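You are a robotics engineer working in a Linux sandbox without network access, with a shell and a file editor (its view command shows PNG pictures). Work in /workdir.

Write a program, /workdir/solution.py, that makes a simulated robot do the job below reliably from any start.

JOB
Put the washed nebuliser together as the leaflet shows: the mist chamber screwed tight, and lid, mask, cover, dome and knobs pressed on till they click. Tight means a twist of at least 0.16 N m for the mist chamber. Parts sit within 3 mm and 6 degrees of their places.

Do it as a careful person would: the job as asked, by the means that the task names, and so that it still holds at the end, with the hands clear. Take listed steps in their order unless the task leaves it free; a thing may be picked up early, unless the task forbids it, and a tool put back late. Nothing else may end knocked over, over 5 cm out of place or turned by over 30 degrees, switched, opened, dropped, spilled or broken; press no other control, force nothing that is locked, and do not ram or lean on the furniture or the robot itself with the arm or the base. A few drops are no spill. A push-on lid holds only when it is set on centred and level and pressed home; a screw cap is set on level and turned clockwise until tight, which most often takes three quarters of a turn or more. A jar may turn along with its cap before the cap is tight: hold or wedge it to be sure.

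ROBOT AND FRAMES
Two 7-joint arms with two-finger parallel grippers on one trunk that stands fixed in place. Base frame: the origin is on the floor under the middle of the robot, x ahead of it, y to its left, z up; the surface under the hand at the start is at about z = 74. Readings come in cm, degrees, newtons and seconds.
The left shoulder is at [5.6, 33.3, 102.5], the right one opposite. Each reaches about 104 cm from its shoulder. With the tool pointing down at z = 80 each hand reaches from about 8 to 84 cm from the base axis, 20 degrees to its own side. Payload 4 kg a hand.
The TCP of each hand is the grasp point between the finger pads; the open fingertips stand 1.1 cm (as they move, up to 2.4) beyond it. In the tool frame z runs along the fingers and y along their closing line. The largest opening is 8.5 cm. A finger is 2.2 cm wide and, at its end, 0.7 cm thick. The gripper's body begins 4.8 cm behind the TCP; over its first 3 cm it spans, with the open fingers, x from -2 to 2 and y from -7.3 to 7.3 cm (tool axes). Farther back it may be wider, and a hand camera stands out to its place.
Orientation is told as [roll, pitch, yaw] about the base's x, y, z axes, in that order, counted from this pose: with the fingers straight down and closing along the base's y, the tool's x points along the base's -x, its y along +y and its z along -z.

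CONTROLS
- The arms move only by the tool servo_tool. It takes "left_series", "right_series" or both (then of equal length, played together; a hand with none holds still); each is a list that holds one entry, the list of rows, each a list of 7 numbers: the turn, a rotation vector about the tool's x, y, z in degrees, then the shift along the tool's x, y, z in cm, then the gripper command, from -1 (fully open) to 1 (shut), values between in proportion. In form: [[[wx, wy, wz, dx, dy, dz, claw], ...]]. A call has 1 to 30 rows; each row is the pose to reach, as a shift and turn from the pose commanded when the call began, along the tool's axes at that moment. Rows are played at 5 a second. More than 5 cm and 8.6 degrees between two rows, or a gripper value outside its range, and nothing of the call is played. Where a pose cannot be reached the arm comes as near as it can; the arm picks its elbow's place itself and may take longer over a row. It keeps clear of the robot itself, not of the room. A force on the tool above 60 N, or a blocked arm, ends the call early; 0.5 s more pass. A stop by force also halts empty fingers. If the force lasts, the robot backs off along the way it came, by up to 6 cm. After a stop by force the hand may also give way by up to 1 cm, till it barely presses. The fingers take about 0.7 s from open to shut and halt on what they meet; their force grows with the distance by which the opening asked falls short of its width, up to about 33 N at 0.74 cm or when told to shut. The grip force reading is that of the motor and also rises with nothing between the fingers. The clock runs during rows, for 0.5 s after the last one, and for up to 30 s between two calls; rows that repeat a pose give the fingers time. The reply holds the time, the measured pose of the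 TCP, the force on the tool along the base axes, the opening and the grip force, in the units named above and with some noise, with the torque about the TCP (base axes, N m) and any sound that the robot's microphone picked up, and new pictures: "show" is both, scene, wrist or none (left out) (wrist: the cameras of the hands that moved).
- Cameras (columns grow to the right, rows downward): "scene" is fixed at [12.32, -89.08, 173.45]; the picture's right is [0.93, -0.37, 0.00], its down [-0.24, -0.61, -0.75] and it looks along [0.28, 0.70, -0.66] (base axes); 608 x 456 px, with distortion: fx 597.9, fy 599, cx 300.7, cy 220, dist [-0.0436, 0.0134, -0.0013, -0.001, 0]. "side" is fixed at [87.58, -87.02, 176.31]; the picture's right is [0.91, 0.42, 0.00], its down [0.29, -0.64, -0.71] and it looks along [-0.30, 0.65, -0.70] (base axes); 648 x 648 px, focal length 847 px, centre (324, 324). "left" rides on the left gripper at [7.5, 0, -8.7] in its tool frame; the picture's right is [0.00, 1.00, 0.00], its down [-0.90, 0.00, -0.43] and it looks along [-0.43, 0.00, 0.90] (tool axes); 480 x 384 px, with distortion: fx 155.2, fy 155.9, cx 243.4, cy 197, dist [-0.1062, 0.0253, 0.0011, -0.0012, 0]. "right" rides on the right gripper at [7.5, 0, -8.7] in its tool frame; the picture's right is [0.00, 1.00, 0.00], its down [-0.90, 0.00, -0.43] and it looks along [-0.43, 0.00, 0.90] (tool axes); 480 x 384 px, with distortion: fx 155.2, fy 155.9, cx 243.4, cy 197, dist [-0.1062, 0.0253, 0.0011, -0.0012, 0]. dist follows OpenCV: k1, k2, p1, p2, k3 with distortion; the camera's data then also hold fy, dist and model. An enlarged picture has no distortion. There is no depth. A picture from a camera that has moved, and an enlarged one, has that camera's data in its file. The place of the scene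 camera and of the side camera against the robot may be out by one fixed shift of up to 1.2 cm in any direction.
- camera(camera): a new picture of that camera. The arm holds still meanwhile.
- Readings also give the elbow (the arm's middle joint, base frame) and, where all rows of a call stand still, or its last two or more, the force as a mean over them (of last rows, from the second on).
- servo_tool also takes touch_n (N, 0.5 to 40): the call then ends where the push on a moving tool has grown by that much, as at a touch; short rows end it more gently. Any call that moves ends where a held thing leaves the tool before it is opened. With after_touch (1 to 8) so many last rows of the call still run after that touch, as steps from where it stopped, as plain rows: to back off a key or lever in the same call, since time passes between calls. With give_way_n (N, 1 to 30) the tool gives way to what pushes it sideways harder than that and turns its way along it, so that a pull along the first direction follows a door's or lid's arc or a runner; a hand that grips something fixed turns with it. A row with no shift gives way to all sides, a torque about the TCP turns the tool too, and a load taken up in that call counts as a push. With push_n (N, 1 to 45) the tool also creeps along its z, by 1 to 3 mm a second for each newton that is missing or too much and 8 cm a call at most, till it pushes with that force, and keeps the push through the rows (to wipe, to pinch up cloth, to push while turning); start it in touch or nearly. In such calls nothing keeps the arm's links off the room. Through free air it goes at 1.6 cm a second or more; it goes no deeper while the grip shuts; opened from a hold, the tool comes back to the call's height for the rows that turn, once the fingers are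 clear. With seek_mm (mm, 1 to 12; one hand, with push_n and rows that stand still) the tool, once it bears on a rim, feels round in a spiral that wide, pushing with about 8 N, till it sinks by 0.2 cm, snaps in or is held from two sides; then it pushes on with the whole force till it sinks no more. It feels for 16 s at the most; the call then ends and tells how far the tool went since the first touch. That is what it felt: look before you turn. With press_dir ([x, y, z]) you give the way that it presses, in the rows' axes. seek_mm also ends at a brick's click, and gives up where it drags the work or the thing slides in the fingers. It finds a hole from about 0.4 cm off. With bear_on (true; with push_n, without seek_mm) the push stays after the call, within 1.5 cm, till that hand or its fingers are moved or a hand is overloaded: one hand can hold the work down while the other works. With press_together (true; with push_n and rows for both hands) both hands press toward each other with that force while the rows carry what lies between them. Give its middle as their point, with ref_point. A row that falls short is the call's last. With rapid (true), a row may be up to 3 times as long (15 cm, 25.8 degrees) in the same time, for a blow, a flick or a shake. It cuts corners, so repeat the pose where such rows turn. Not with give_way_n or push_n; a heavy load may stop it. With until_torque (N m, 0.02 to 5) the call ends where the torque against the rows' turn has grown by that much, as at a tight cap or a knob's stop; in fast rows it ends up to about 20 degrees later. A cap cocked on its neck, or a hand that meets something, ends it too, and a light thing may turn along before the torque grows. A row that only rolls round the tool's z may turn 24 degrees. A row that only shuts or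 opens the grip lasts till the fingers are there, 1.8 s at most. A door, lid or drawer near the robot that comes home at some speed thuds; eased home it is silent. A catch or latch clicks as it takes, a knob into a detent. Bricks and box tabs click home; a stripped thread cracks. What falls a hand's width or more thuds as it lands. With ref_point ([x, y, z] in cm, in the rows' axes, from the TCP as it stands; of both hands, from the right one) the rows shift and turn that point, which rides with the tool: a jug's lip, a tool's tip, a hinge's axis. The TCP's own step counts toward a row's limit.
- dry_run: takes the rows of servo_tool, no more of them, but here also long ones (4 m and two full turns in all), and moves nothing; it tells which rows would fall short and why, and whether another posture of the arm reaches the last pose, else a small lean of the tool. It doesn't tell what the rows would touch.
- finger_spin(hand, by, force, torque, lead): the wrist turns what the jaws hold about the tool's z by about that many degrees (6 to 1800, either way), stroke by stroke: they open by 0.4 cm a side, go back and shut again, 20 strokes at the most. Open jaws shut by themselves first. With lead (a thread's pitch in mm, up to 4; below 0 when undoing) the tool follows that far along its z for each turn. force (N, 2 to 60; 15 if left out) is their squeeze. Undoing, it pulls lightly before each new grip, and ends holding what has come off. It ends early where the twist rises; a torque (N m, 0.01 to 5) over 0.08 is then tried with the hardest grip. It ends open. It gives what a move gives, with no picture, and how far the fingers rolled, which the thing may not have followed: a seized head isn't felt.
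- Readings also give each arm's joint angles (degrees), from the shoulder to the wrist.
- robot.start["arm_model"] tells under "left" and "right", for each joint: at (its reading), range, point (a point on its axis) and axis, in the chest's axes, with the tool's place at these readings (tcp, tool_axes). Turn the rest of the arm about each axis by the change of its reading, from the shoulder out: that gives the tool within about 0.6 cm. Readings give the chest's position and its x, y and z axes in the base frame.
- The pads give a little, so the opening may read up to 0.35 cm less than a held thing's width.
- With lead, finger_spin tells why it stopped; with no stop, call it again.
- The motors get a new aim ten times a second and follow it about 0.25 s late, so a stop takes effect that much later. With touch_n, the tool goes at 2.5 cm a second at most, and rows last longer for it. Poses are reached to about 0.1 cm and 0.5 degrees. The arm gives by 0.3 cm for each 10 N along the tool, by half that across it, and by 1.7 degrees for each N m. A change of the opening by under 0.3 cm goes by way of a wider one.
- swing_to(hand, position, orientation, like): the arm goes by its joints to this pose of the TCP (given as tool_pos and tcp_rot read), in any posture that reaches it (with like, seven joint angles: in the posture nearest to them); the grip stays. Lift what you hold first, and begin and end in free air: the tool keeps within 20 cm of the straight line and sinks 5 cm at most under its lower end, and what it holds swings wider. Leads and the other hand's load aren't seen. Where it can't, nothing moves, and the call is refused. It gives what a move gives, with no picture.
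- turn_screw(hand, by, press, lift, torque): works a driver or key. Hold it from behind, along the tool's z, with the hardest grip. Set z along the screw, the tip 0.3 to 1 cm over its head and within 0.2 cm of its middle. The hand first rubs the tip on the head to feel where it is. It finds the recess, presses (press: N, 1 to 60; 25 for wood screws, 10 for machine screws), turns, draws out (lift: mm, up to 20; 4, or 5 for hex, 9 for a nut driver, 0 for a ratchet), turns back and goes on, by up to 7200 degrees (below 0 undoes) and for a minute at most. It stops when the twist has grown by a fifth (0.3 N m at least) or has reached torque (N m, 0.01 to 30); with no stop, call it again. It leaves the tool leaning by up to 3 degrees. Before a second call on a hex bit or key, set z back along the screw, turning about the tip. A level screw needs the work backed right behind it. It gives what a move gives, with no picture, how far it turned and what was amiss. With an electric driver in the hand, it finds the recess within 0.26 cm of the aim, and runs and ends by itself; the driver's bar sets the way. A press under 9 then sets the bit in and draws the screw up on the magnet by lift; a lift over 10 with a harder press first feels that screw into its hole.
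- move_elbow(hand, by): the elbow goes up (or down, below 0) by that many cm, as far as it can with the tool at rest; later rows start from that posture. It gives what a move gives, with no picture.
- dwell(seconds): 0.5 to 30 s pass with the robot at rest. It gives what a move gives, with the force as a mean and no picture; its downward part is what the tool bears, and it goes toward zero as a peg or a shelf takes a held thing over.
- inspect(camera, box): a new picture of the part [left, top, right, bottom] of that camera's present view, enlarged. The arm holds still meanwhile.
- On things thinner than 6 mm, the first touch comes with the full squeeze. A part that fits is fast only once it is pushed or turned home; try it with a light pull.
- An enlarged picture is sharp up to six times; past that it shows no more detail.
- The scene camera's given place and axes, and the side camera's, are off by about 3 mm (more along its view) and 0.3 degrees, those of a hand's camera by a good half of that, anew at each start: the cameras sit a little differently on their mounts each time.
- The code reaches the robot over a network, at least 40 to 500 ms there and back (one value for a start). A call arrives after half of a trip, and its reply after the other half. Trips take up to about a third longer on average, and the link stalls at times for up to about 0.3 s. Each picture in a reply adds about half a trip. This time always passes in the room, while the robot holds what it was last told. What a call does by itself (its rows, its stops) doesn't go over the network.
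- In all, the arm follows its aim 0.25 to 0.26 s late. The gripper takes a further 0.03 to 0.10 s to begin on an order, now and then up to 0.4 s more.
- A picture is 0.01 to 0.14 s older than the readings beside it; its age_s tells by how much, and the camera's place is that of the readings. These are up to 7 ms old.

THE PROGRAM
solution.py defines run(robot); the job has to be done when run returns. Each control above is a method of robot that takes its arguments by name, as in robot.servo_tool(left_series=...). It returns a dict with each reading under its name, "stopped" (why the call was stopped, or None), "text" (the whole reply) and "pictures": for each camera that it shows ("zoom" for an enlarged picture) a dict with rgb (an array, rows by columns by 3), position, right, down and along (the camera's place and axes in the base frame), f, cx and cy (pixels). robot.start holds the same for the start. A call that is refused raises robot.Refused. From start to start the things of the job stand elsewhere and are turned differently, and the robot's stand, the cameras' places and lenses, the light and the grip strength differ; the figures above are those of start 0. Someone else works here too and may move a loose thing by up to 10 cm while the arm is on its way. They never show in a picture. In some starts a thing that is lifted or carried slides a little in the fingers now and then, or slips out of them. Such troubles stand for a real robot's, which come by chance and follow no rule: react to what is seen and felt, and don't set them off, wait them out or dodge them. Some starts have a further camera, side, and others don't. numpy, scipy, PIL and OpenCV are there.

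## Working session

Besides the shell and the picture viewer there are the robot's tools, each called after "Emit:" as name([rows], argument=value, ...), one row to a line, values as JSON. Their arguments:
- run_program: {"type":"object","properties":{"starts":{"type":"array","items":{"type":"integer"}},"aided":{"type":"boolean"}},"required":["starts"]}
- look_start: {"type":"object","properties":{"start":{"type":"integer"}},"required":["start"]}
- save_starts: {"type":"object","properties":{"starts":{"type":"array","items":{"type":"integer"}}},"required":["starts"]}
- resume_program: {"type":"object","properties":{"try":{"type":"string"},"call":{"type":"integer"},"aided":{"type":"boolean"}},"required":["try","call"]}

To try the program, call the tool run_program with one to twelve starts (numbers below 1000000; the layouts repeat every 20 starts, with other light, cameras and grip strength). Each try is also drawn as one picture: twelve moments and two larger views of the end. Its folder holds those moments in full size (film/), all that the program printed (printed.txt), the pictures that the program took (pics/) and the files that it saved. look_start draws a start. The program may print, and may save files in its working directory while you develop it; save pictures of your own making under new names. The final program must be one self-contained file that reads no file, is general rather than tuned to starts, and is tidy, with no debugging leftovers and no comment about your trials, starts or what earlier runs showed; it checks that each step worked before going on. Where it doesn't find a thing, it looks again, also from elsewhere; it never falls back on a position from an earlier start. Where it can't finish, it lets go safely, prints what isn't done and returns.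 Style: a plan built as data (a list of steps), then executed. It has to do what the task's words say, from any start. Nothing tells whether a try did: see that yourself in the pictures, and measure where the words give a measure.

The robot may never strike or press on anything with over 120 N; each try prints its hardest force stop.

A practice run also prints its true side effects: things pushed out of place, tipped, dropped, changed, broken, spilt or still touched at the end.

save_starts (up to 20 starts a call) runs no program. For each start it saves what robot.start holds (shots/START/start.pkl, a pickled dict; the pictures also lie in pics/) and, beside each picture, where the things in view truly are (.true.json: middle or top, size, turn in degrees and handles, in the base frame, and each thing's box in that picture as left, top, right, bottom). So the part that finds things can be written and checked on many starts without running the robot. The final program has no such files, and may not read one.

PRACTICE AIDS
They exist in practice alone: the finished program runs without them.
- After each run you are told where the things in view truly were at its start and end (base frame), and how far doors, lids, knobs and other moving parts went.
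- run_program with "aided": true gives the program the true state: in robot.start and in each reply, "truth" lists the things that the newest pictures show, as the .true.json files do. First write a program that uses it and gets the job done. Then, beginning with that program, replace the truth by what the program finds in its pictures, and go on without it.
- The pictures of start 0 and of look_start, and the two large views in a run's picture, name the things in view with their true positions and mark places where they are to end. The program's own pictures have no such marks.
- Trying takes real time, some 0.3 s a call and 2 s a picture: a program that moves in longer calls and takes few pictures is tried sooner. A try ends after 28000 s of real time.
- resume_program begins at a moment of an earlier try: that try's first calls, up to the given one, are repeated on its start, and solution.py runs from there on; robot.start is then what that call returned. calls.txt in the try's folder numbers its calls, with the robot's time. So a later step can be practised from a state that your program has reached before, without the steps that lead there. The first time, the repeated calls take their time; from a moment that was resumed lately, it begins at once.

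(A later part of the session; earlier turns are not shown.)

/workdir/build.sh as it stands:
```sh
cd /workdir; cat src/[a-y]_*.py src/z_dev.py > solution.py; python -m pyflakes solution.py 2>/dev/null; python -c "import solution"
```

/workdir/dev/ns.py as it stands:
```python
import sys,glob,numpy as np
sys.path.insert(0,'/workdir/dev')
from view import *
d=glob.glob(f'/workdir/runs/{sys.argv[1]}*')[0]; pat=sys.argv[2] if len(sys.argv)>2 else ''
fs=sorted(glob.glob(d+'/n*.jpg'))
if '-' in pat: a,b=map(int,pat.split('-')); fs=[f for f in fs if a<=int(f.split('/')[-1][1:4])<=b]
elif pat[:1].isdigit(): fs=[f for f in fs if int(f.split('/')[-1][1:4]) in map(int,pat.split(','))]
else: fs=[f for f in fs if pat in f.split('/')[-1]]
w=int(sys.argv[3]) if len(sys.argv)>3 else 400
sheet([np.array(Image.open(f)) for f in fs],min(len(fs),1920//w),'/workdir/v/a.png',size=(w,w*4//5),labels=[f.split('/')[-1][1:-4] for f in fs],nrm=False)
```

View /workdir/v/a.png

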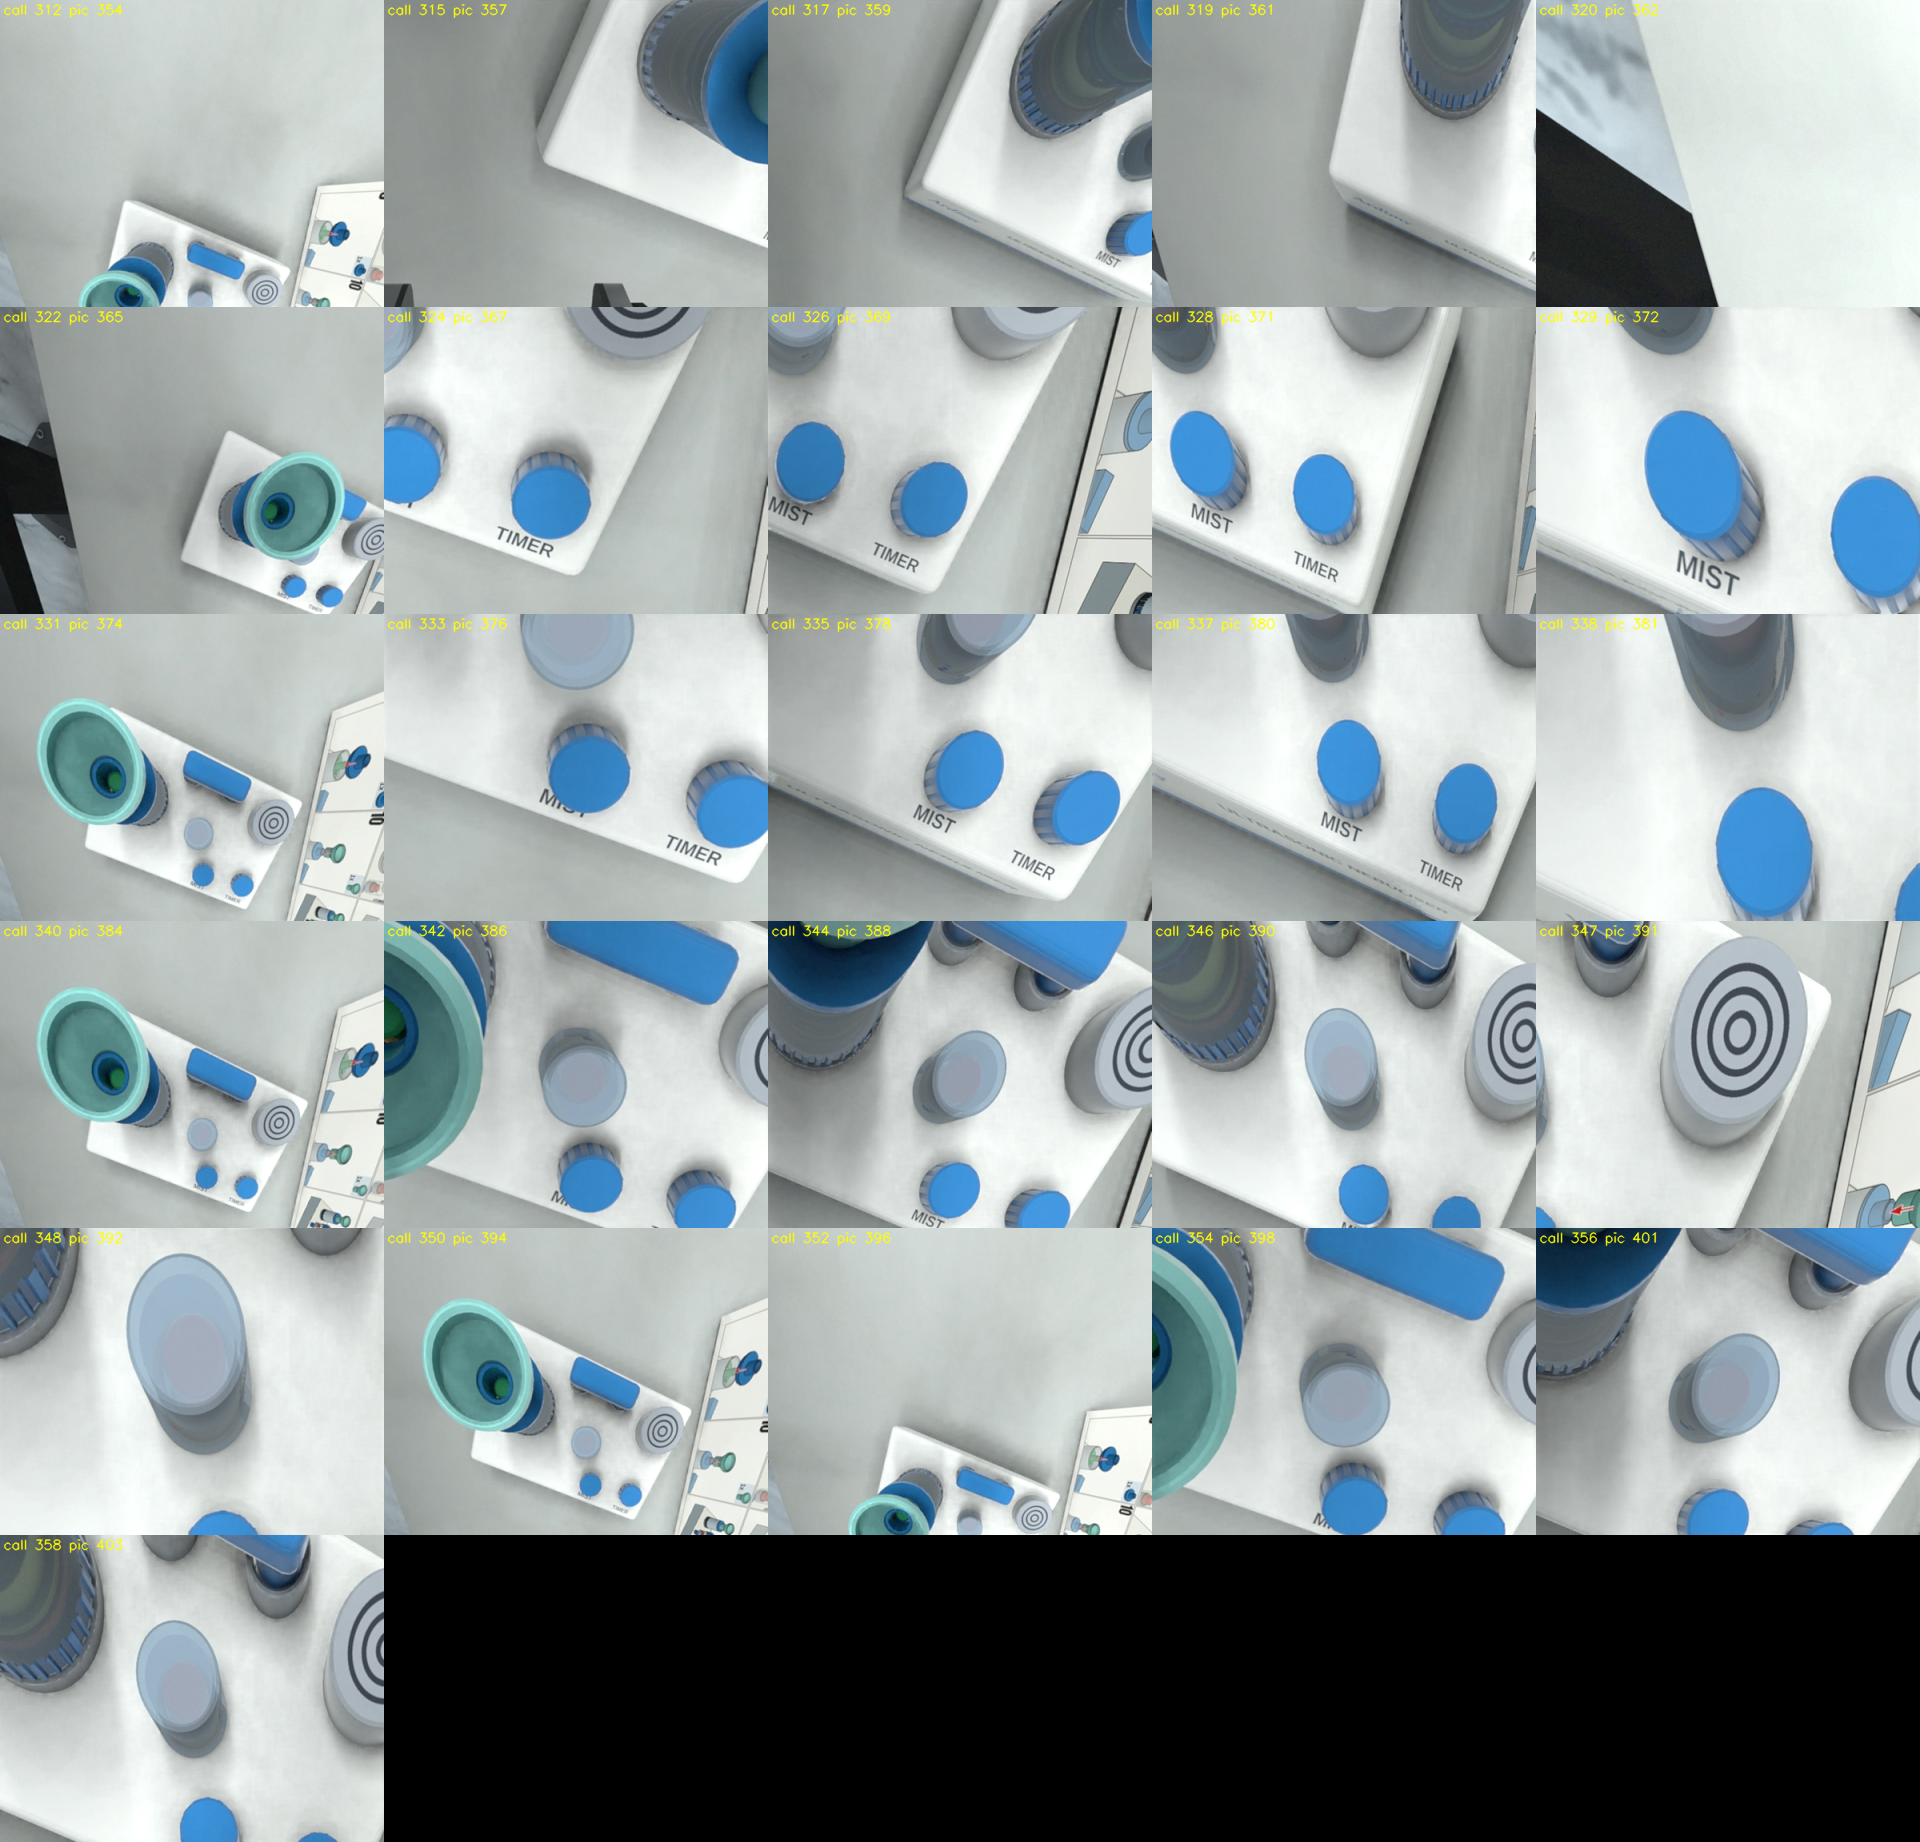

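```bash
cd /workdir && sh build.sh && cat src/d_vision.py
```

```text
# ---------------------------------------------------------------- seeing

class View:
    """A picture with its camera; `mount` is the measured error of the camera's given place."""

    def __init__(self, picture, mount=np.zeros(6)):
        self.picture = picture
        self.f = np.array([picture['f'], picture.get('fy', picture['f'])], float)
        self.centre = np.array([picture['cx'], picture['cy']], float)
        self.size = np.array(picture['rgb'].shape[1::-1], float)
        axes = np.array([picture['right'], picture['down'], picture['along']], float).T
        self.given = Pose(np.array(picture['position'], float), Rotation.from_matrix(axes).as_matrix())
        self.remount(mount)
        rgb = picture['rgb'].astype(np.float32)
        self.tone = cv2.GaussianBlur(np.log(rgb + 12), (0, 0), 0.9)
        colour = np.log(cv2.GaussianBlur(rgb, (0, 0), 1.0) + 4)
        colour = np.dstack([colour[..., 0] - colour[..., 1], colour[..., 2] - colour[..., 1], colour.mean(2)])
        self.colour = colour - table_colour(colour)
        dx, dy = (cv2.Sobel(self.tone, cv2.CV_32F, i, 1 - i, scale=1 / 8) for i in (1, 0))
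        xx, yy, xy = (dx * dx).sum(2), (dy * dy).sum(2), (dx * dy).sum(2)
        self.grain = np.dstack([xx - yy, 2 * xy]) / (xx + yy + 0.03 ** 2)[..., None]

    def remount(self, mount):
        self.camera = self.given @ Pose(mount[:3], spin(mount[3:]))
        self.eye = self.camera.p

    def project(self, points):
        d = self.camera.into(points)
        xy = d[..., :2] / np.maximum(d[..., 2:], 1e-3)
        if self.picture.get('dist') is not None:
            k1, k2 = self.picture['dist'][:2]
            r2 = (xy * xy).sum(-1, keepdims=True)
            xy = xy * (1 + r2 * (k1 + r2 * k2))
        return xy * self.f + self.centre

    def on_level(self, pixel, z):
        ray = self.camera.R @ np.append((pixel - self.centre) / self.f, 1)
        return self.eye + ray * (z - self.eye[2]) / ray[2]

    def scale(self, point):
        """Pixels to the centimetre at a point."""
        return self.f[0] / max(self.camera.into(point)[2], 1)

    def shows(self, points, margin=3):
        pixels = self.project(points)
        return np.all((pixels > margin) & (pixels < self.size - margin), -1)

    def across(self, points, along):
        """Pixels of edge points, and the directions across the edges there."""
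        pixels = self.project(points)
        t = normed(self.project(points + 0.01 * along) - pixels)
        return pixels, np.stack([-t[:, 1], t[:, 0]], 1)

    def likeness(self, kind):
        """For each pixel, from 0 to 1, how like the kind's colour it is."""
        red, blue = self.colour[..., 0], self.colour[..., 1]
        off = np.min([np.hypot(red - r, blue - b) / (0.02 + 0.3 * math.hypot(r, b)) for r, b in kind.tints], 0)
        low, high = kind.shade
        beyond = np.maximum(np.maximum(low - self.colour[..., 2], self.colour[..., 2] - high), 0) / 0.15
        return np.exp(-np.square(off * off) / 2 - beyond * beyond / 2).astype(np.float32)

    def nearest_edges(self, pixels, across, reach):
        """How far across from each pixel the likeliest edge lies, and how strong it is."""
        s = np.arange(-reach - 1.5, reach + 1.6, 0.5)
        probe = pixels[:, None] + s[None, :, None] * across[:, None]
        beside = (across[:, ::-1] * [1, -1])[:, None]
        tone = sum(sample(self.tone, probe + k * beside) for k in (-2, 0, 2)) / 3
        step, s = np.linalg.norm(tone[:, 4:] - tone[:, :-4], axis=2), s[2:-2]
        peak = (step[:, 1:-1] >= step[:, :-2]) & (step[:, 1:-1] > step[:, 2:])
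        merit = peak * np.sqrt(step[:, 1:-1]) * np.exp(-0.7 * (s[1:-1] / reach) ** 2)
        i, j = np.arange(len(pixels)), merit.argmax(1) + 1
        a, b, c = step[i, j - 1], step[i, j], step[i, j + 1]
        offset = s[j] + np.clip(0.25 * (a - c) / np.minimum(a - 2 * b + c, -1e-9), -0.5, 0.5)
        return offset, b * (merit.max(1) > 0)

    def match(self, body, reach, others):
        """Pairs the body's edges with the picture's: the body's points, the pixels, and how much each pair counts."""
        points, along = body.edges(self.eye, 0.1, others)
        seen, scale = self.shows(points, 5), self.scale(body.middle)
        if seen.sum() >= 20:
            pixels, across = self.across(points[seen], along[seen])
            offset, strength = self.nearest_edges(pixels, across, max(reach * scale, 2.0))
            yield (self, body.pose.into(points[seen]), pixels + offset[:, None] * across, across,
                   np.full(len(pixels), scale), np.clip((strength - 0.025) / 0.1, 0, 1))

    def unexplained(self, kind, known):
        """The likeness to a kind, toned down where known things of much the same colour stand."""
        kept = np.ones(self.colour.shape[:2], np.float32)
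        for body in known:
            for piece in body.kind.pieces if body.kind.resembles(kind) else ():
                points = body.pose.out(piece.skin())
                if self.shows(points).any():
                    hull = cv2.convexHull(self.project(points).clip(-1e4, 1e4).astype(np.int32))
                    cv2.fillConvexPoly(kept, hull, 0.4 * (body.kind is UNIT or body.kind.tints != kind.tints))
        return kept * self.likeness(kind)

    def patches(self, kind, likeness, point):
        """For each pixel, how like the middle of a patch of the kind's size, at the distance of a point, it is."""
        radius = 0.55 * kind.size * self.scale(point)
        return cv2.GaussianBlur(likeness, (0, 0), radius) - 0.8 * cv2.blur(likeness, (int(7 * radius) | 1,) * 2)

    def spots(self, kind, likeness, most):
        """The pixels in the middle of the likeliest such patches, leaving out those on the robot's own stand."""
        point, found = self.on_level(self.size / 2, TABLE), []
        patches = self.patches(kind, likeness, point)
        while len(found) < most and patches.max() > 0.1:
            pixel = cv2.minMaxLoc(patches)[3]
            cv2.circle(patches, pixel, 1 + int(1.2 * kind.size * self.scale(point)), 0.0, -1)
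            if self.on_level(np.array(pixel), TABLE)[0] > NEAREST:
                found.append(np.array(pixel) + 0.5)
        return found


def sample(image, pixels):
    pixels = (pixels - 0.5).astype(np.float32)
    return cv2.remap(image, pixels[..., 0], pixels[..., 1], cv2.INTER_LINEAR)


def table_colour(colour):
    """The commonest light grey of a picture, which is the table's or the unit's."""
    pixels = colour[::4, ::4].reshape(-1, 3)
    pixels = pixels[np.abs(pixels[:, :2]).max(1) < 0.22]
    if len(pixels) < 50:
        return np.array([0, 0, np.median(colour[..., 2])], np.float32)
    return np.median(pixels[pixels[:, 2] >= np.percentile(pixels[:, 2], 45)], 0)


def ranked(bodies):
    return sorted(bodies, key=lambda body: -body.score)


def agreement(view, body, shifts, others=(), grain=None):
    """For each shift of the body, from -1 to 1, how well the picture has edges where the body has."""
    points, along = body.edges(view.eye, body.kind.size / 12, others)
    seen = view.shows(points)
    if seen.sum() < 10:
        return np.zeros(len(shifts))
    _, n = view.across(points[seen], along[seen])
    found = sample(view.grain if grain is None else grain, view.project(points[seen] + shifts[:, None]))
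    return (found * np.stack([n[:, 0] ** 2 - n[:, 1] ** 2, 2 * n[:, 0] * n[:, 1]], 1)).sum(2).mean(1)


def filling(view, body, shifts, likeness):
    """For each shift of the body, from -1 to 1, how well its colour fills its outline and ends there."""
    within, around = (sample(likeness, view.project(points + shifts[:, None])).mean(1)
                      for points in body.outline(view.eye))
    return within - 1.5 * around


def slide(view, body, span, others=(), likeness=None, axes=np.eye(3)[:2]):
    """Shifts the body along two axes, by up to `span`, to where the picture agrees best."""
    steps = np.linspace(-span, span, 15)
    shifts = lattice(steps, steps) @ axes
    grain = cv2.GaussianBlur(view.grain, (0, 0), max(0.5, span / 14 * view.scale(body.middle)))
    merit = agreement(view, body, shifts, others, grain)
    if likeness is not None:
        merit = merit + filling(view, body, shifts, likeness)
    body.pose, body.score = body.pose.shifted(shifts[merit.argmax()]), merit.max()
    return body


def fit(views, body, freedom, others=(), reaches=(0.3, 0.15, 0.08), frame=None):
    """Moves the body till its edges lie on those of one picture or several; its score becomes the share found.

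    freedom: how far it may be expected to shift along and turn about the axes of `frame`.
    """
    frame = frame or Pose(body.middle, np.eye(3))
    first, spread = frame.inverse() @ body.pose, np.array(freedom, float)
    free, x = np.flatnonzero(spread), np.zeros(6)

    def misses(x):
        body.pose = frame @ Pose(x[:3], spin(x[3:])) @ first
        return np.concatenate([((view.project(body.pose.out(points)) - pixels) * across).sum(1) / scale
                               for view, points, pixels, across, scale, _ in matches])

    for reach in reaches:
        matches = [match for view in np.atleast_1d(views) for match in view.match(body, reach, others)]
        if not matches:
            body.score = 0.0
            break
        scale, weights = (np.concatenate([match[i] for match in matches]) for i in (4, 5))
        for _ in range(3):
            miss = misses(x)
            slopes = np.stack([(misses(x + 0.01 * np.eye(6)[i]) - miss) / 0.01 for i in free], 1)
            w = weights / (1 + (miss / np.maximum(reach / 3, 0.5 / scale)) ** 2) / 0.1 ** 2
            x[free] -= np.linalg.solve(slopes.T * w @ slopes + np.diag(spread[free] ** -2),
                                       slopes.T @ (w * miss) + x[free] / spread[free] ** 2)
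        found = np.minimum(2 * weights, 1) * (abs(misses(x)) < 0.04 + 0.7 / scale)
        body.score, body.support = float(found.mean()), float((found - 0.5).sum())
    return body


def align(view, unit, span, others=()):
    """The unit as a picture shows it, where it is known to within `span` and a few degrees."""
    tries = [slide(view, Body(unit.kind, unit.pose @ placed(0, 0, 0, yaw)), span, others)
             for yaw in (-3, -1.5, 0, 1.5, 3)]
    return fit(view, ranked(tries)[0], [0.5, 0.5, 0, 0, 0, 2], others)


def mount_error(views, unit):
    """The error of a hand camera's mount, from pictures of the unit from several sides. Also corrects the unit."""
    def misses(x):
        for view in views:
            view.remount(x[3:])
        pose = unit.pose @ placed(x[0], x[1], 0, x[2])
        return np.concatenate([(view.project(pose.out(points)) - pixels).ravel() / view.scale(pose.p)
                               for view, points, pixels in marks] + [0.3 * x[3:]])

    for depths, least in ((np.linspace(-1.2, 1.2, 7), 0.55), ([0], 0.65)):
        marks = []
        for view in views:
            tries = [align(view, Body(UNIT, unit.pose.shifted(depth * view.camera.R[:, 2])), 1.0) for depth in depths]
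            seen = ranked(fit(view, body, [0.5, 0.5, 0.4, 0.3, 0.3, 2], reaches=(0.2, 0.1, 0.06))
                          for body in ranked(tries)[:2])[0]
            if seen.score > least:
                points = UNIT.skin[view.shows(seen.skin())][::5]
                marks.append((view, points, view.project(seen.pose.out(points))))
        if len(marks) < 3:
            return None
        x = least_squares(misses, np.zeros(9)).x
        if abs(misses(x)).mean() > 0.1:
            return None
        unit.pose = unit.pose @ placed(x[0], x[1], 0, x[2])
    return x[3:]


def colouring(view, body, others=()):
    """The share of what shows of the body that has its colour."""
    points = body.outline(view.eye)[0]
    seen = np.all([view.shows(points)] + [~other.hides(points, view.eye) for other in others], 0)
    return sample(view.likeness(body.kind), view.project(points[seen][None])).mean() if seen.any() else 0.0


def sightings(view, kind, known=()):
    """The likeliest bodies of a kind that stand on the table in a picture."""
    likeness, found = view.likeness(kind), []
    for pixel in view.spots(kind, view.unexplained(kind, known), 6):
        x, y, _ = view.on_level(pixel, TABLE + kind.height / 2)
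        tries = [slide(view, Body(kind, placed(x, y, TABLE, yaw)), 0.55 * kind.size, likeness=likeness)
                 for yaw in range(0, 1 if kind.round else 180, 15)]
        body = ranked(tries)[0]
        if body.score > 0.3:
            fit(view, body, [0.5, 0.5, 0, 0, 0, 10 * (not kind.round)])
            body.score *= max(filling(view, body, np.zeros((1, 3)), likeness)[0], 0) * view.shows(body.skin()).mean()
            found.append(body)
    return found


def attitudes(kind):
    """Ways for a part to be turned, some 20 degrees from each other."""
    return [turn('z', yaw) @ turn('x', tilt) @ turn('z', twist) for tilt in np.linspace(0, 180, 11)
            for yaw in np.linspace(0, 360, 1 + int(19 * math.sin(math.radians(tilt))), endpoint=False)
            for twist in range(0, 1 if kind.round else 180, 20)]


def locate(views, kind, near, known):
    """A part near a point, however it lies on the table or on known things, from pictures taken from several sides."""
    def grounded(body):
        return abs(min([body.foot() - TABLE] + [other.distance(body.skin()).min() for other in known])) < 0.7

    steps = np.linspace(-4, 4, 21)
    points = near + lattice(steps, steps, steps * 1.5)
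    points = points[(points[:, 2] > TABLE + 0.5) & np.all([view.shows(points) for view in views], 0)]
    if not len(points):
        return None
    likenesses = [view.unexplained(kind, known) for view in views]
    merit = sum(sample(view.patches(kind, likeness, near), view.project(points[None]))[0]
                for view, likeness in zip(views, likenesses))
    middle = points[merit.argmax()]
    likenesses = [np.maximum(likeness, 0.5 * view.likeness(kind)) for view, likeness in zip(views, likenesses)]
    known = [body for body in known if body.distance(middle[None])[0] < kind.size + 4]
    level = TABLE + DECK * any(body.kind is HOUSING and body.hides(middle[None], middle - 99 * UP)[0] for body in known)
    tries = [Body(kind, Pose(middle - R[:, 2] * kind.height / 2, R)) for R in attitudes(kind)]
    tries += [Body(kind, body.pose.shifted((level - body.foot()) * UP))
              for body in tries if abs(level - body.foot()) > 0.7]
    for span, keep in ((0.4 + 0.25 * kind.size, 40), (0.15 + 0.08 * kind.size, 14)):
        shifts = lattice(*[np.linspace(-span, span, 5)] * 3)
        grains = [cv2.GaussianBlur(view.grain, (0, 0), span / 5 * view.scale(middle)) for view in views]
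        hidden = known if len(tries) <= 40 else ()
        for body in tries:
            merit = sum(2 * agreement(view, body, shifts, hidden, grain) + filling(view, body, shifts, likeness)
                        for view, grain, likeness in zip(views, grains, likenesses))
            body.pose, body.score = body.pose.shifted(shifts[merit.argmax()]), merit.max()
        tries = ranked(tries)[:keep]
    freedom, reaches = [0.5, 0.5, 0.5, 12, 12, 12], (0.4, 0.3, 0.2, 0.12, 0.08)
    tries = [fit(views, body, freedom, known, reaches) for body in tries]
    best = max(tries, key=lambda body: body.support)
    tries += [fit(views, Body(kind, body.pose.shifted(rise * UP)), freedom, known, reaches[1:])
              for body in (best, best.reversed()) for rise in (-1, -0.5, 0, 0.5, 1, level - body.foot())]
    best = max(filter(grounded, tries), key=lambda body: body.support, default=None)
    return best.reversed() if best and kind.reversible and best.pose.tilt() > 90 else best


def sight_unit(views, carried=(), guesses=()):
    """The unit as these pictures show it: a plan of its light deck and dark sockets is laid over theirs.

    carried: the parts on it, in its own frame; guesses: poses that it may have.
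    """
    def relief(plan, known):
        return known * (plan - cv2.GaussianBlur(plan * known, (0, 0), 5) / (cv2.GaussianBlur(known, (0, 0), 5) + 1e-3))

    xs, ys, near = np.arange(10, 95, 0.35), np.arange(-55, 55, 0.35), np.arange(-45, 46) * 0.35
    level = lattice(xs, ys, [TABLE + DECK + 0.5]).reshape(len(xs), len(ys), 3)
    total, weights = 0, 1e-6
    for view in views:
        known = view.shows(level).astype(np.float32)
        weight = known / (1 + (np.linalg.norm(level[..., :2] - view.eye[:2], axis=2) / 12) ** 4)
        total = total + weight * np.clip(relief(sample(view.colour[..., 2], view.project(level)), known), -0.25, 0.25)
        weights = weights + weight
    plan, spots = (total / weights).astype(np.float32), lattice(near, near, [DECK - 0.1])
    deck, sockets = (Body(kind, placed(0, 0, 0)).hides(spots - UP * (kind is HOUSING), 1e4 * UP)
                     for kind in (HOUSING, RINGS))
    stamp = relief((deck - 1.8 * sockets).reshape(91, 91).astype(np.float32), np.ones((91, 91), np.float32))
    best = []
    for yaw in range(0, 360, 3):
        turned = cv2.warpAffine(stamp, cv2.getRotationMatrix2D((45, 45), yaw, 1), (91, 91))
        _, merit, _, (j, i) = cv2.minMaxLoc(cv2.matchTemplate(plan, turned, cv2.TM_CCORR))
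        best.append((merit, xs[i + 45], ys[j + 45], TABLE, yaw))
    peaks = [peak for i, peak in enumerate(best) if peak > best[i - 1] and peak > best[(i + 1) % len(best)]]
    tries = [Body(UNIT, pose) for pose in [*guesses, *(placed(*peak[1:]) for peak in sorted(peaks)[-5:])]]
    tries = [align(max(views, key=lambda view: view.shows(unit.skin()).mean()), unit, 1.0,
                   [Body(body.kind, unit.pose @ body.pose) for body in carried]) for unit in tries]
    return max(tries, key=lambda unit: unit.support)
```

Emit:
run_program(starts=[71], aided=true)

```text
start 71: the program ran to its end; ended at 2958 s after 1096 calls; force stops 0; side effects: none; picture: runs/032_start71/film.png
truly, at the start (base frame, cm): nebuliser unit middle [58.7, -11.4, 78.6], turned -21.0 degrees; tank seal middle [61.5, 28.6, 74.7], turned 92.0 degrees; solution cup middle [38.9, -11.1, 75.8], turned -48.0 degrees; splash guard middle [52.1, 8.4, 75.6], turned 153.0 degrees; air duct middle [63.5, -46.6, 76.0], turned -30.0 degrees; air filter middle [66.5, -35.0, 75.0], turned -135.0 degrees; water float middle [39.1, -20.1, 75.2], turned -155.0 degrees; mist chamber middle [44.0, 18.2, 77.7], turned 102.0 degrees; chamber lid middle [62.7, 10.9, 75.7], turned -141.0 degrees; round face mask middle [37.5, 26.3, 76.7], turned 178.0 degrees; filter cover middle [47.4, -34.1, 75.2], turned -109.0 degrees; float dome middle [37.6, -31.4, 75.7], turned -156.0 degrees; control knob middle [54.1, -27.7, 74.9], turned -65.0 degrees; control knob middle [37.0, -39.2, 74.9], turned 131.0 degrees; clamp bar middle [57.0, 33.5, 74.6], turned -90.0 degrees; thumb nut middle [41.5, 34.0, 74.8], turned 90.0 degrees
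truly, at the end (base frame, cm): nebuliser unit middle [58.7, -11.4, 78.6], turned -21.0 degrees; tank seal middle [53.2, -8.3, 83.1], turned 108.0 degrees; solution cup middle [53.3, -8.3, 83.4], turned -48.0 degrees; splash guard middle [53.2, -8.4, 88.7], turned 138.0 degrees; air duct middle [61.4, -7.0, 83.0], turned -22.0 degrees; air filter middle [67.9, -11.1, 82.0], turned -178.0 degrees; water float middle [59.7, -12.2, 82.2], turned -154.0 degrees; mist chamber middle [53.2, -8.3, 85.6], turned -91.0 degrees; chamber lid middle [53.3, -8.4, 90.3], turned -156.0 degrees; round face mask middle [53.3, -8.4, 92.5], turned 147.0 degrees; filter cover middle [67.8, -11.1, 82.3], turned -95.0 degrees; float dome middle [59.7, -12.2, 82.7], turned -141.0 degrees; control knob middle [65.4, -18.3, 81.9], turned -51.0 degrees; control knob middle [60.4, -17.0, 81.9], turned 145.0 degrees; thumb nut middle [41.5, 52.0, 74.8], turned 90.0 degrees; thumb nut middle [41.5, 46.0, 74.8], turned 90.0 degrees
[200] air filter: it is nowhere to be seen
[319] air filter: it is nowhere to be seen
[435] air filter: it is nowhere to be seen
[435] Not done: air filter, water float, float dome, control knob, control knob
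```

```bash
cd /workdir && grep -n -E "^#|^!!" runs/032_start71/log.txt | awk -F'[][]' '{print}' | sed -n '/face mask/,$p' | head -75 | cut -c1-170; grep -E "mount" runs/032_start71/log.txt
```

```text
307:#[61] pick face mask left 0.79 [-0.06  0.    0.  ] 2.0 2.0
311:#[62] grip 0.76 [-0.03  0.04  0.  ]
313:#[63] hold face mask (0.78, array([ 0.01, -0.07,  0.01]), 0.4) (0.79, array([-0.01, -0.07,  0.04]), 0.4) 
314:#[64] base 0.95 [ 0.03 -0.07  0.  ]
318:#    touch 3 [-0.02  0.02  1.92]
321:#    touch 7 [ 0.    0.02 -0.  ]
323:#    press 12 [ 0.    0.02 -0.01] snap
327:#[65] check 0.86 [-0.01  0.   -0.04] 0.3
330:#[66] unit 0.69 [-0.27 -0.19  0.  ]
331:#[67] check 0.9 [ 0.01 -0.01 -0.15] 0.3
332:#[68] check 0.78 [ 0.02  0.33 -0.15] 1.1
333:#[69] unit 0.4 [0.31 0.51 0.  ]
335:#[70] unit 0.83 [-11.38   2.62   0.  ]
340:#[71] examine air duct NONE [ 47.14 -14.09  83.  ]
341:#[72] examine air duct NONE [ 47.14 -14.09  83.  ]
342:#[73] examine air duct NONE [ 47.14 -14.09  83.  ]
343:#[74] check 0.0 [0. 0. 0.] 0.0
345:#[75] unit 0.84 [12.26 -0.23  0.  ]
349:#[76] examine control knob 0.3 0.26 [ 68.26 -13.23  81.86] [ 65.67 -18.55  74.98] 29
350:#[77] examine control knob 0.3 0.26 [ 68.26 -13.23  81.86] [ 65.67 -18.55  74.98] 29
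351:#[78] examine control knob 0.3 0.26 [ 68.26 -13.23  81.86] [ 65.67 -18.55  74.98] 29
352:#[79] check 0.07 [-0.03  0.02  0.04] 0.0
354:#[80] unit 0.59 [-12.15   2.16   0.  ]
359:#[81] examine control knob 0.17 0.0 [43.92 -2.08 81.86] [48.66 -4.68 75.7 ] 82
360:#[82] examine control knob 0.17 0.0 [43.92 -2.08 81.86] [48.66 -4.68 75.7 ] 82
361:#[83] examine control knob 0.17 0.0 [43.92 -2.08 81.86] [48.66 -4.68 75.7 ] 82
362:#[84] check 0.06 [ 0.52 -0.51 -0.  ] 0.0
364:#[85] unit 0.64 [11.64 -3.98  0.  ]
368:#[86] examine float dome 0.99 0.75 [ 59.97 -11.78  82.65] [ 59.66 -12.23  82.71] 0
369:#[87] examine float dome 0.99 0.75 [ 59.97 -11.78  82.65] [ 59.66 -12.23  82.71] 0
370:#[88] examine float dome 0.99 0.75 [ 59.97 -11.78  82.65] [ 59.66 -12.23  82.71] 0
371:#[89] check 0.46 [ 0.15 -0.17  0.06] 0.1
372:#[90] check 0.28 [ 0.28 -0.08 -0.  ] 0.1
374:#[91] unit 0.39 [ 0.3 -0.1  0. ]
376:#[92] unit 0.64 [-10.68  -0.93   0.  ]
381:#[93] examine water float 0.23 0.0 [ 46.89 -12.53  82.18] [ 48.57 -14.01  81.92] 81
382:#[94] examine water float 0.23 0.0 [ 46.89 -12.53  82.18] [ 48.57 -14.01  81.92] 81
383:#[95] examine water float 0.23 0.0 [ 46.89 -12.53  82.18] [ 48.57 -14.01  81.92] 81
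384:#[96] check 0.0 [0. 0. 0.] 0.0
386:#[97] unit 0.29 [-22.02  -0.15   0.  ]
388:#[98] unit 0.74 [10.53  0.54  0.  ]
393:#[99] examine air filter 0.55 0.04 [ 67.94 -11.15  82.  ] [63.24 -7.97 81.59] 11
394:#[100] examine air filter 0.55 0.04 [ 67.94 -11.15  82.  ] [63.24 -7.97 81.59] 11
395:#[101] examine air filter 0.55 0.04 [ 67.94 -11.15  82.  ] [63.24 -7.97 81.59] 11
397:#[102] search air filter [] []
399:#[103] search air filter [] []
401:#[104] search air filter [] []
403:#[105] search air filter [] []
405:#[106] search air filter [] [array([27.75,  6.31, 75.35]), array([28.19,  4.42, 75.35]), array([28.5 ,  0.5 , 75.35])]
410:#[107] examine air filter 0.24 0.28 [27.75  6.31 75.35] [27.74  3.91 75.61] 87
411:#[108] examine air filter 0.24 0.28 [27.75  6.31 75.35] [27.74  3.91 75.61] 87
412:#[109] examine air filter 0.24 0.28 [27.75  6.31 75.35] [27.74  3.91 75.61] 87
416:#[110] examine air filter 0.38 0.32 [28.5   0.5  75.35] [27.81 -0.34 75.07] 76
417:#[111] examine air filter 0.38 0.32 [28.5   0.5  75.35] [27.81 -0.34 75.07] 76
418:#[112] examine air filter 0.38 0.32 [28.5   0.5  75.35] [27.81 -0.34 75.07] 76
420:#[113] search air filter [] [array([99.04, 21.23, 75.35]), array([98.82, 23.88, 75.35])]
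423:#[114] search air filter [] [array([ 98.85, -46.79,  75.35]), array([ 53.42, -18.01,  75.35]), array([ 98.28, -49.31,  75.35])]
427:#[115] examine air filter 0.31 0.02 [ 53.42 -18.01  75.35] [ 52.27 -18.02  75.85] 75
428:#[116] examine air filter 0.31 0.02 [ 53.42 -18.01  75.35] [ 52.27 -18.02  75.85] 75
429:#[117] examine air filter 0.31 0.02 [ 53.42 -18.01  75.35] [ 52.27 -18.02  75.85] 75
432:#[118] search air filter [] [array([28.05, 24.36, 75.35]), array([28.67, 17.44, 75.35]), array([27.8 , 21.5 , 75.35])]
436:#[119] examine air filter 0.19 0.31 [28.05 24.36 75.35] [28.04 26.02 75.74] 68
437:#[120] examine air filter 0.19 0.31 [28.05 24.36 75.35] [28.04 26.02 75.74] 68
438:#[121] examine air filter 0.19 0.31 [28.05 24.36 75.35] [28.04 26.02 75.74] 68
442:#[122] examine air filter 0.37 0.44 [28.67 17.44 75.35] [27.55 18.44 75.08] 76
443:#[123] examine air filter 0.37 0.44 [28.67 17.44 75.35] [27.55 18.44 75.08] 76
444:#[124] examine air filter 0.37 0.44 [28.67 17.44 75.35] [27.55 18.44 75.08] 76
448:#[125] examine air filter 0.4 0.44 [27.8  21.5  75.35] [27.68 22.55 75.8 ] 73
449:#[126] examine air filter 0.4 0.44 [27.8  21.5  75.35] [27.68 22.55 75.8 ] 73
450:#[127] examine air filter 0.4 0.44 [27.8  21.5  75.35] [27.68 22.55 75.8 ] 73
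453:#[128] search air filter [] [array([ 28.38, -48.55,  75.35]), array([ 28.65, -45.7 ,  75.35]), array([ 26.04, -51.01,  75.35])]
457:#[129] examine air filter 0.26 0.26 [ 28.65 -45.7   75.35] [ 27.55 -50.86  75.24] 32
458:#[130] examine air filter 0.26 0.26 [ 28.65 -45.7   75.35] [ 27.55 -50.86  75.24] 32
459:#[131] examine air filter 0.26 0.26 [ 28.65 -45.7   75.35] [ 27.55 -50.86  75.24] 32
461:#[132] search air filter [] [array([26.63,  5.99, 75.35]), array([27.28, -1.77, 75.35]), array([27.91,  4.59, 75.35])]
#    mount 3 [ 0.07 -0.13 -0.15  0.09 -0.04  0.09]
#    mount 3 [ 0.1  -0.01 -0.02 -0.03 -0.12 -0.06]
```

```bash
cd /workdir && python dev/ns.py 032_start71 66,67,68,69,70,75,80,85,91,92,97,98 480; cat src/b_shapes.py
```

```text
# ---------------------------------------------------------------- shapes

class Turned:
    """A solid turned round an upright axis at `at`, given by its outline of (radius, height)."""

    def __init__(self, outline, at=(0, 0, 0)):
        self.outline, self.at = outline, np.array(at, float)
        self.sides = list(zip(outline, outline[1:]))

    def edges(self, eye, spacing):
        eye = eye - self.at
        for r, z in dict.fromkeys(self.outline):
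            if r > 0:
                a = np.linspace(0, 2 * np.pi, max(12, int(2 * np.pi * r / spacing)), endpoint=False)
                yield (np.stack([r * np.cos(a), r * np.sin(a), z + 0 * a], 1) + self.at,
                       np.stack([-np.sin(a), np.cos(a), 0 * a], 1))
        for (r0, z0), (r1, z1) in self.sides:
            if z1 - z0 > 0.4:
                cos = (r0 + (r1 - r0) / (z1 - z0) * (eye[2] - z0)) / max(math.hypot(*eye[:2]), 1e-6)
                for side in (-1, 1) if abs(cos) < 0.95 else ():
                    out = turn('z', heading(eye) + side * math.degrees(math.acos(cos)))[:, 0]
                    yield line(self.at + r0 * out + z0 * UP, self.at + r1 * out + z1 * UP, spacing)

    def hides(self, points, rays):
        (x, y, z), (dx, dy, dz) = (points - self.at).T, rays.T
        hit = np.zeros(len(points), bool)
        with np.errstate(all='ignore'):
            for (r0, z0), (r1, z1) in self.sides:
                if z0 == z1:
                    t = (z0 - z) / dz
                    r = np.hypot(x + t * dx, y + t * dy)
                    hit |= (t > 0.03) & ((r - r0) * (r - r1) < 0)
                    continue
                slope = (r1 - r0) / (z1 - z0)
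                r = r0 + slope * (z - z0)
                a, b = dx * dx + dy * dy - (slope * dz) ** 2, x * dx + y * dy - slope * dz * r
                root = np.sqrt(b * b - a * (x * x + y * y - r * r))
                for t in ((-b - root) / a, (-b + root) / a):
                    hit |= (t > 0.03) & ((z + t * dz - z0) * (z + t * dz - z1) < 0)
        return hit

    def distance(self, points):
        d = points - self.at
        r, best = np.hypot(d[:, 0], d[:, 1]), np.inf
        for (r0, z0), (r1, z1) in self.sides:
            if z1 > z0:
                beyond = np.stack([r - max(r0, r1), abs(d[:, 2] - (z0 + z1) / 2) - (z1 - z0) / 2], 1)
                best = np.minimum(best, box_distance(beyond))
        return best

    def skin(self):
        a = np.radians(np.arange(0, 360, 15))
        return np.vstack([np.stack([r * np.cos(a), r * np.sin(a), z + 0 * a], 1) for r, z in self.outline]) + self.at


class Block:
    """A box with rounded edges."""

    def __init__(self, low, high, rounding=0.0):
        low, high = np.array(low, float), np.array(high, float)
        self.at, self.half, self.rounding = (low + high) / 2, abs(high - low) / 2, rounding

    def edges(self, eye, spacing):
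        """The outline, with more points round the corners than along the sides."""
        sight = normed(self.at - eye)
        outs = circle(sight, 12 + int(12 * self.rounding / spacing))
        corners = self.at - eye + lattice(*[[-1, 1]] * 3) * (self.half - self.rounding)
        corners = corners[((outs @ corners.T + self.rounding) / (corners @ sight)).argmax(1)]
        rim = eye + corners + self.rounding * normed(np.cross(corners, np.cross(outs, corners)))
        steps = np.roll(rim, -1, axis=0) - rim
        counts = np.maximum(np.linalg.norm(steps, axis=1) / spacing, 2).astype(int)
        i = np.repeat(np.arange(len(rim)), counts)
        shares = (np.cumsum(counts)[i] - np.arange(len(i)) - 0.5) / counts[i]
        yield rim[i] + shares[:, None] * steps[i], normed(steps[i])

    def hides(self, points, rays):
        half = self.half - 0.3 * self.rounding
        with np.errstate(all='ignore'):
            t0, t1 = (self.at - half - points) / rays, (self.at + half - points) / rays
        enter, leave = np.minimum(t0, t1).max(1), np.maximum(t0, t1).min(1)
        return leave > np.maximum(enter, 0) + 0.03 + self.rounding

    def distance(self, points):
        return box_distance(abs(points - self.at) - self.half)

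    def skin(self):
        return self.at + lattice(*(np.linspace(-h, h, 2 + int(h * 1.5)) for h in self.half))


def box_distance(beyond):
    return np.linalg.norm(np.maximum(beyond, 0), axis=1) + np.minimum(beyond.max(1), 0)


def line(a, b, spacing):
    n = max(2, int(np.linalg.norm(b - a) / spacing))
    return a + (np.arange(n)[:, None] + 0.5) / n * (b - a), np.tile(normed(b - a), (n, 1))


def square_to(axis):
    """Two directions at right angles to an axis and to each other."""
    u = normed(np.cross(axis, [1.0, 0.1, 0.01]))
    return np.array([u, np.cross(axis, u)])


def circle(axis, count):
    angles = np.linspace(0, 2 * np.pi, count, endpoint=False)
    return np.stack([np.cos(angles), np.sin(angles)], 1) @ square_to(axis)


def rod(radius, height, at=(0, 0, 0)):
    return Turned([(0, 0), (radius, 0), (radius, height), (0, height)], at)


def plug(radius, height, bevel):
    return Turned([(0, 0), (radius - bevel, 0), (radius, bevel), (radius, height - bevel),
                   (radius - bevel, height), (0, height)])


def well(inner, outer, height, at):
    return Turned([(outer, 0), (outer, height), (inner, height), (inner, 0)], at)


def cap(inner, outer, depth, height):
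    return Turned([(0, depth), (inner, depth), (inner, 0), (outer, 0), (outer, height), (0, height)])


class Kind:
    """What a thing looks like and where the fingers take it.

    tints: log ratios of red and of blue to green, against the table; shade: the range of its log brightness.
    grip: the width between the fingers, and how high their tips stand over its foot, to put it in its place.
    waists: further widths, with their heights, at which it can be taken when it lies otherwise.
    """

    def __init__(self, name, pieces, tints=(), shade=(-2.2, 0.6), grip=(0, 0), waists=(), round=True, reversible=False):
        self.name, self.pieces, self.tints, self.shade = name, pieces, tints, shade
        self.width, self.tips = grip
        self.round, self.reversible = round, reversible
        self.skin = np.vstack([piece.skin() for piece in pieces])
        self.height = self.skin[:, 2].max()
        self.radius = np.hypot(*self.skin.T[:2]).max()
        self.size = np.linalg.norm(self.skin - UP * self.height / 2, axis=1).max()
        sides = [turn('z', angle) for angle in range(0, 360, 15 if round else 180)]
        self.handles = [(self.height / 2, end * UP, self.height) for end in (-1, 1)]
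        self.handles += [(height, R[:, 0], width) for width, height in waists for R in sides]
        self.handles += [(self.tips + 0.7, R[:, 1], self.width) for R in sides]

    def resembles(self, other):
        return any(math.dist(a, b) < 0.3 for a in self.tints for b in other.tints)


@dataclass(eq=False)
class Body:
    kind: Kind
    pose: Pose
    score: float = 0.0
    support: float = 0.0

    @property
    def middle(self):
        return self.pose.out(UP * self.kind.height / 2)

    def skin(self):
        return self.pose.out(self.kind.skin)

    def reversed(self):
        return Body(self.kind, self.pose @ Pose(UP * self.kind.height, turn('x', 180)), self.score)

    def upright(self):
        return self.pose.tilt() < 6

    def foot(self):
        return self.skin()[:, 2].min()

    def surroundings(self, margin):
        return self.middle + (self.kind.size + margin) * AROUND

    def hides(self, points, eye):
        points = self.pose.into(points)
        rays = normed(self.pose.into(eye) - points)
        return np.any([piece.hides(points, rays) for piece in self.kind.pieces], 0)

    def distance(self, points):
        points = self.pose.into(points)
        return np.min([piece.distance(points) for piece in self.kind.pieces], 0)

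    def edges(self, eye, spacing, others=()):
        """Points on the edges that the eye sees, and the edges' directions there."""
        found = [edge for piece in self.kind.pieces for edge in piece.edges(self.pose.into(eye), spacing)]
        points = self.pose.out(np.vstack([edge[0] for edge in found]))
        along = np.vstack([edge[1] for edge in found]) @ self.pose.R.T
        seen = ~np.any([body.hides(points, eye) for body in (self, *others)], 0)
        return points[seen], along[seen]

    def outline(self, eye):
        """Points that the eye sees within the body's outline, and points just outside it."""
        steps = np.linspace(-1, 1, 29) * (self.kind.size + 0.6)
        points = self.middle + lattice(steps, steps) @ square_to(normed(self.middle - eye))
        within = self.hides(points + normed(points - eye) * self.kind.size, eye)
        near = cv2.dilate(within.reshape(29, 29).astype(np.uint8), np.ones((5, 5), np.uint8)).ravel() > 0
        return points[within], points[near & ~within]
```

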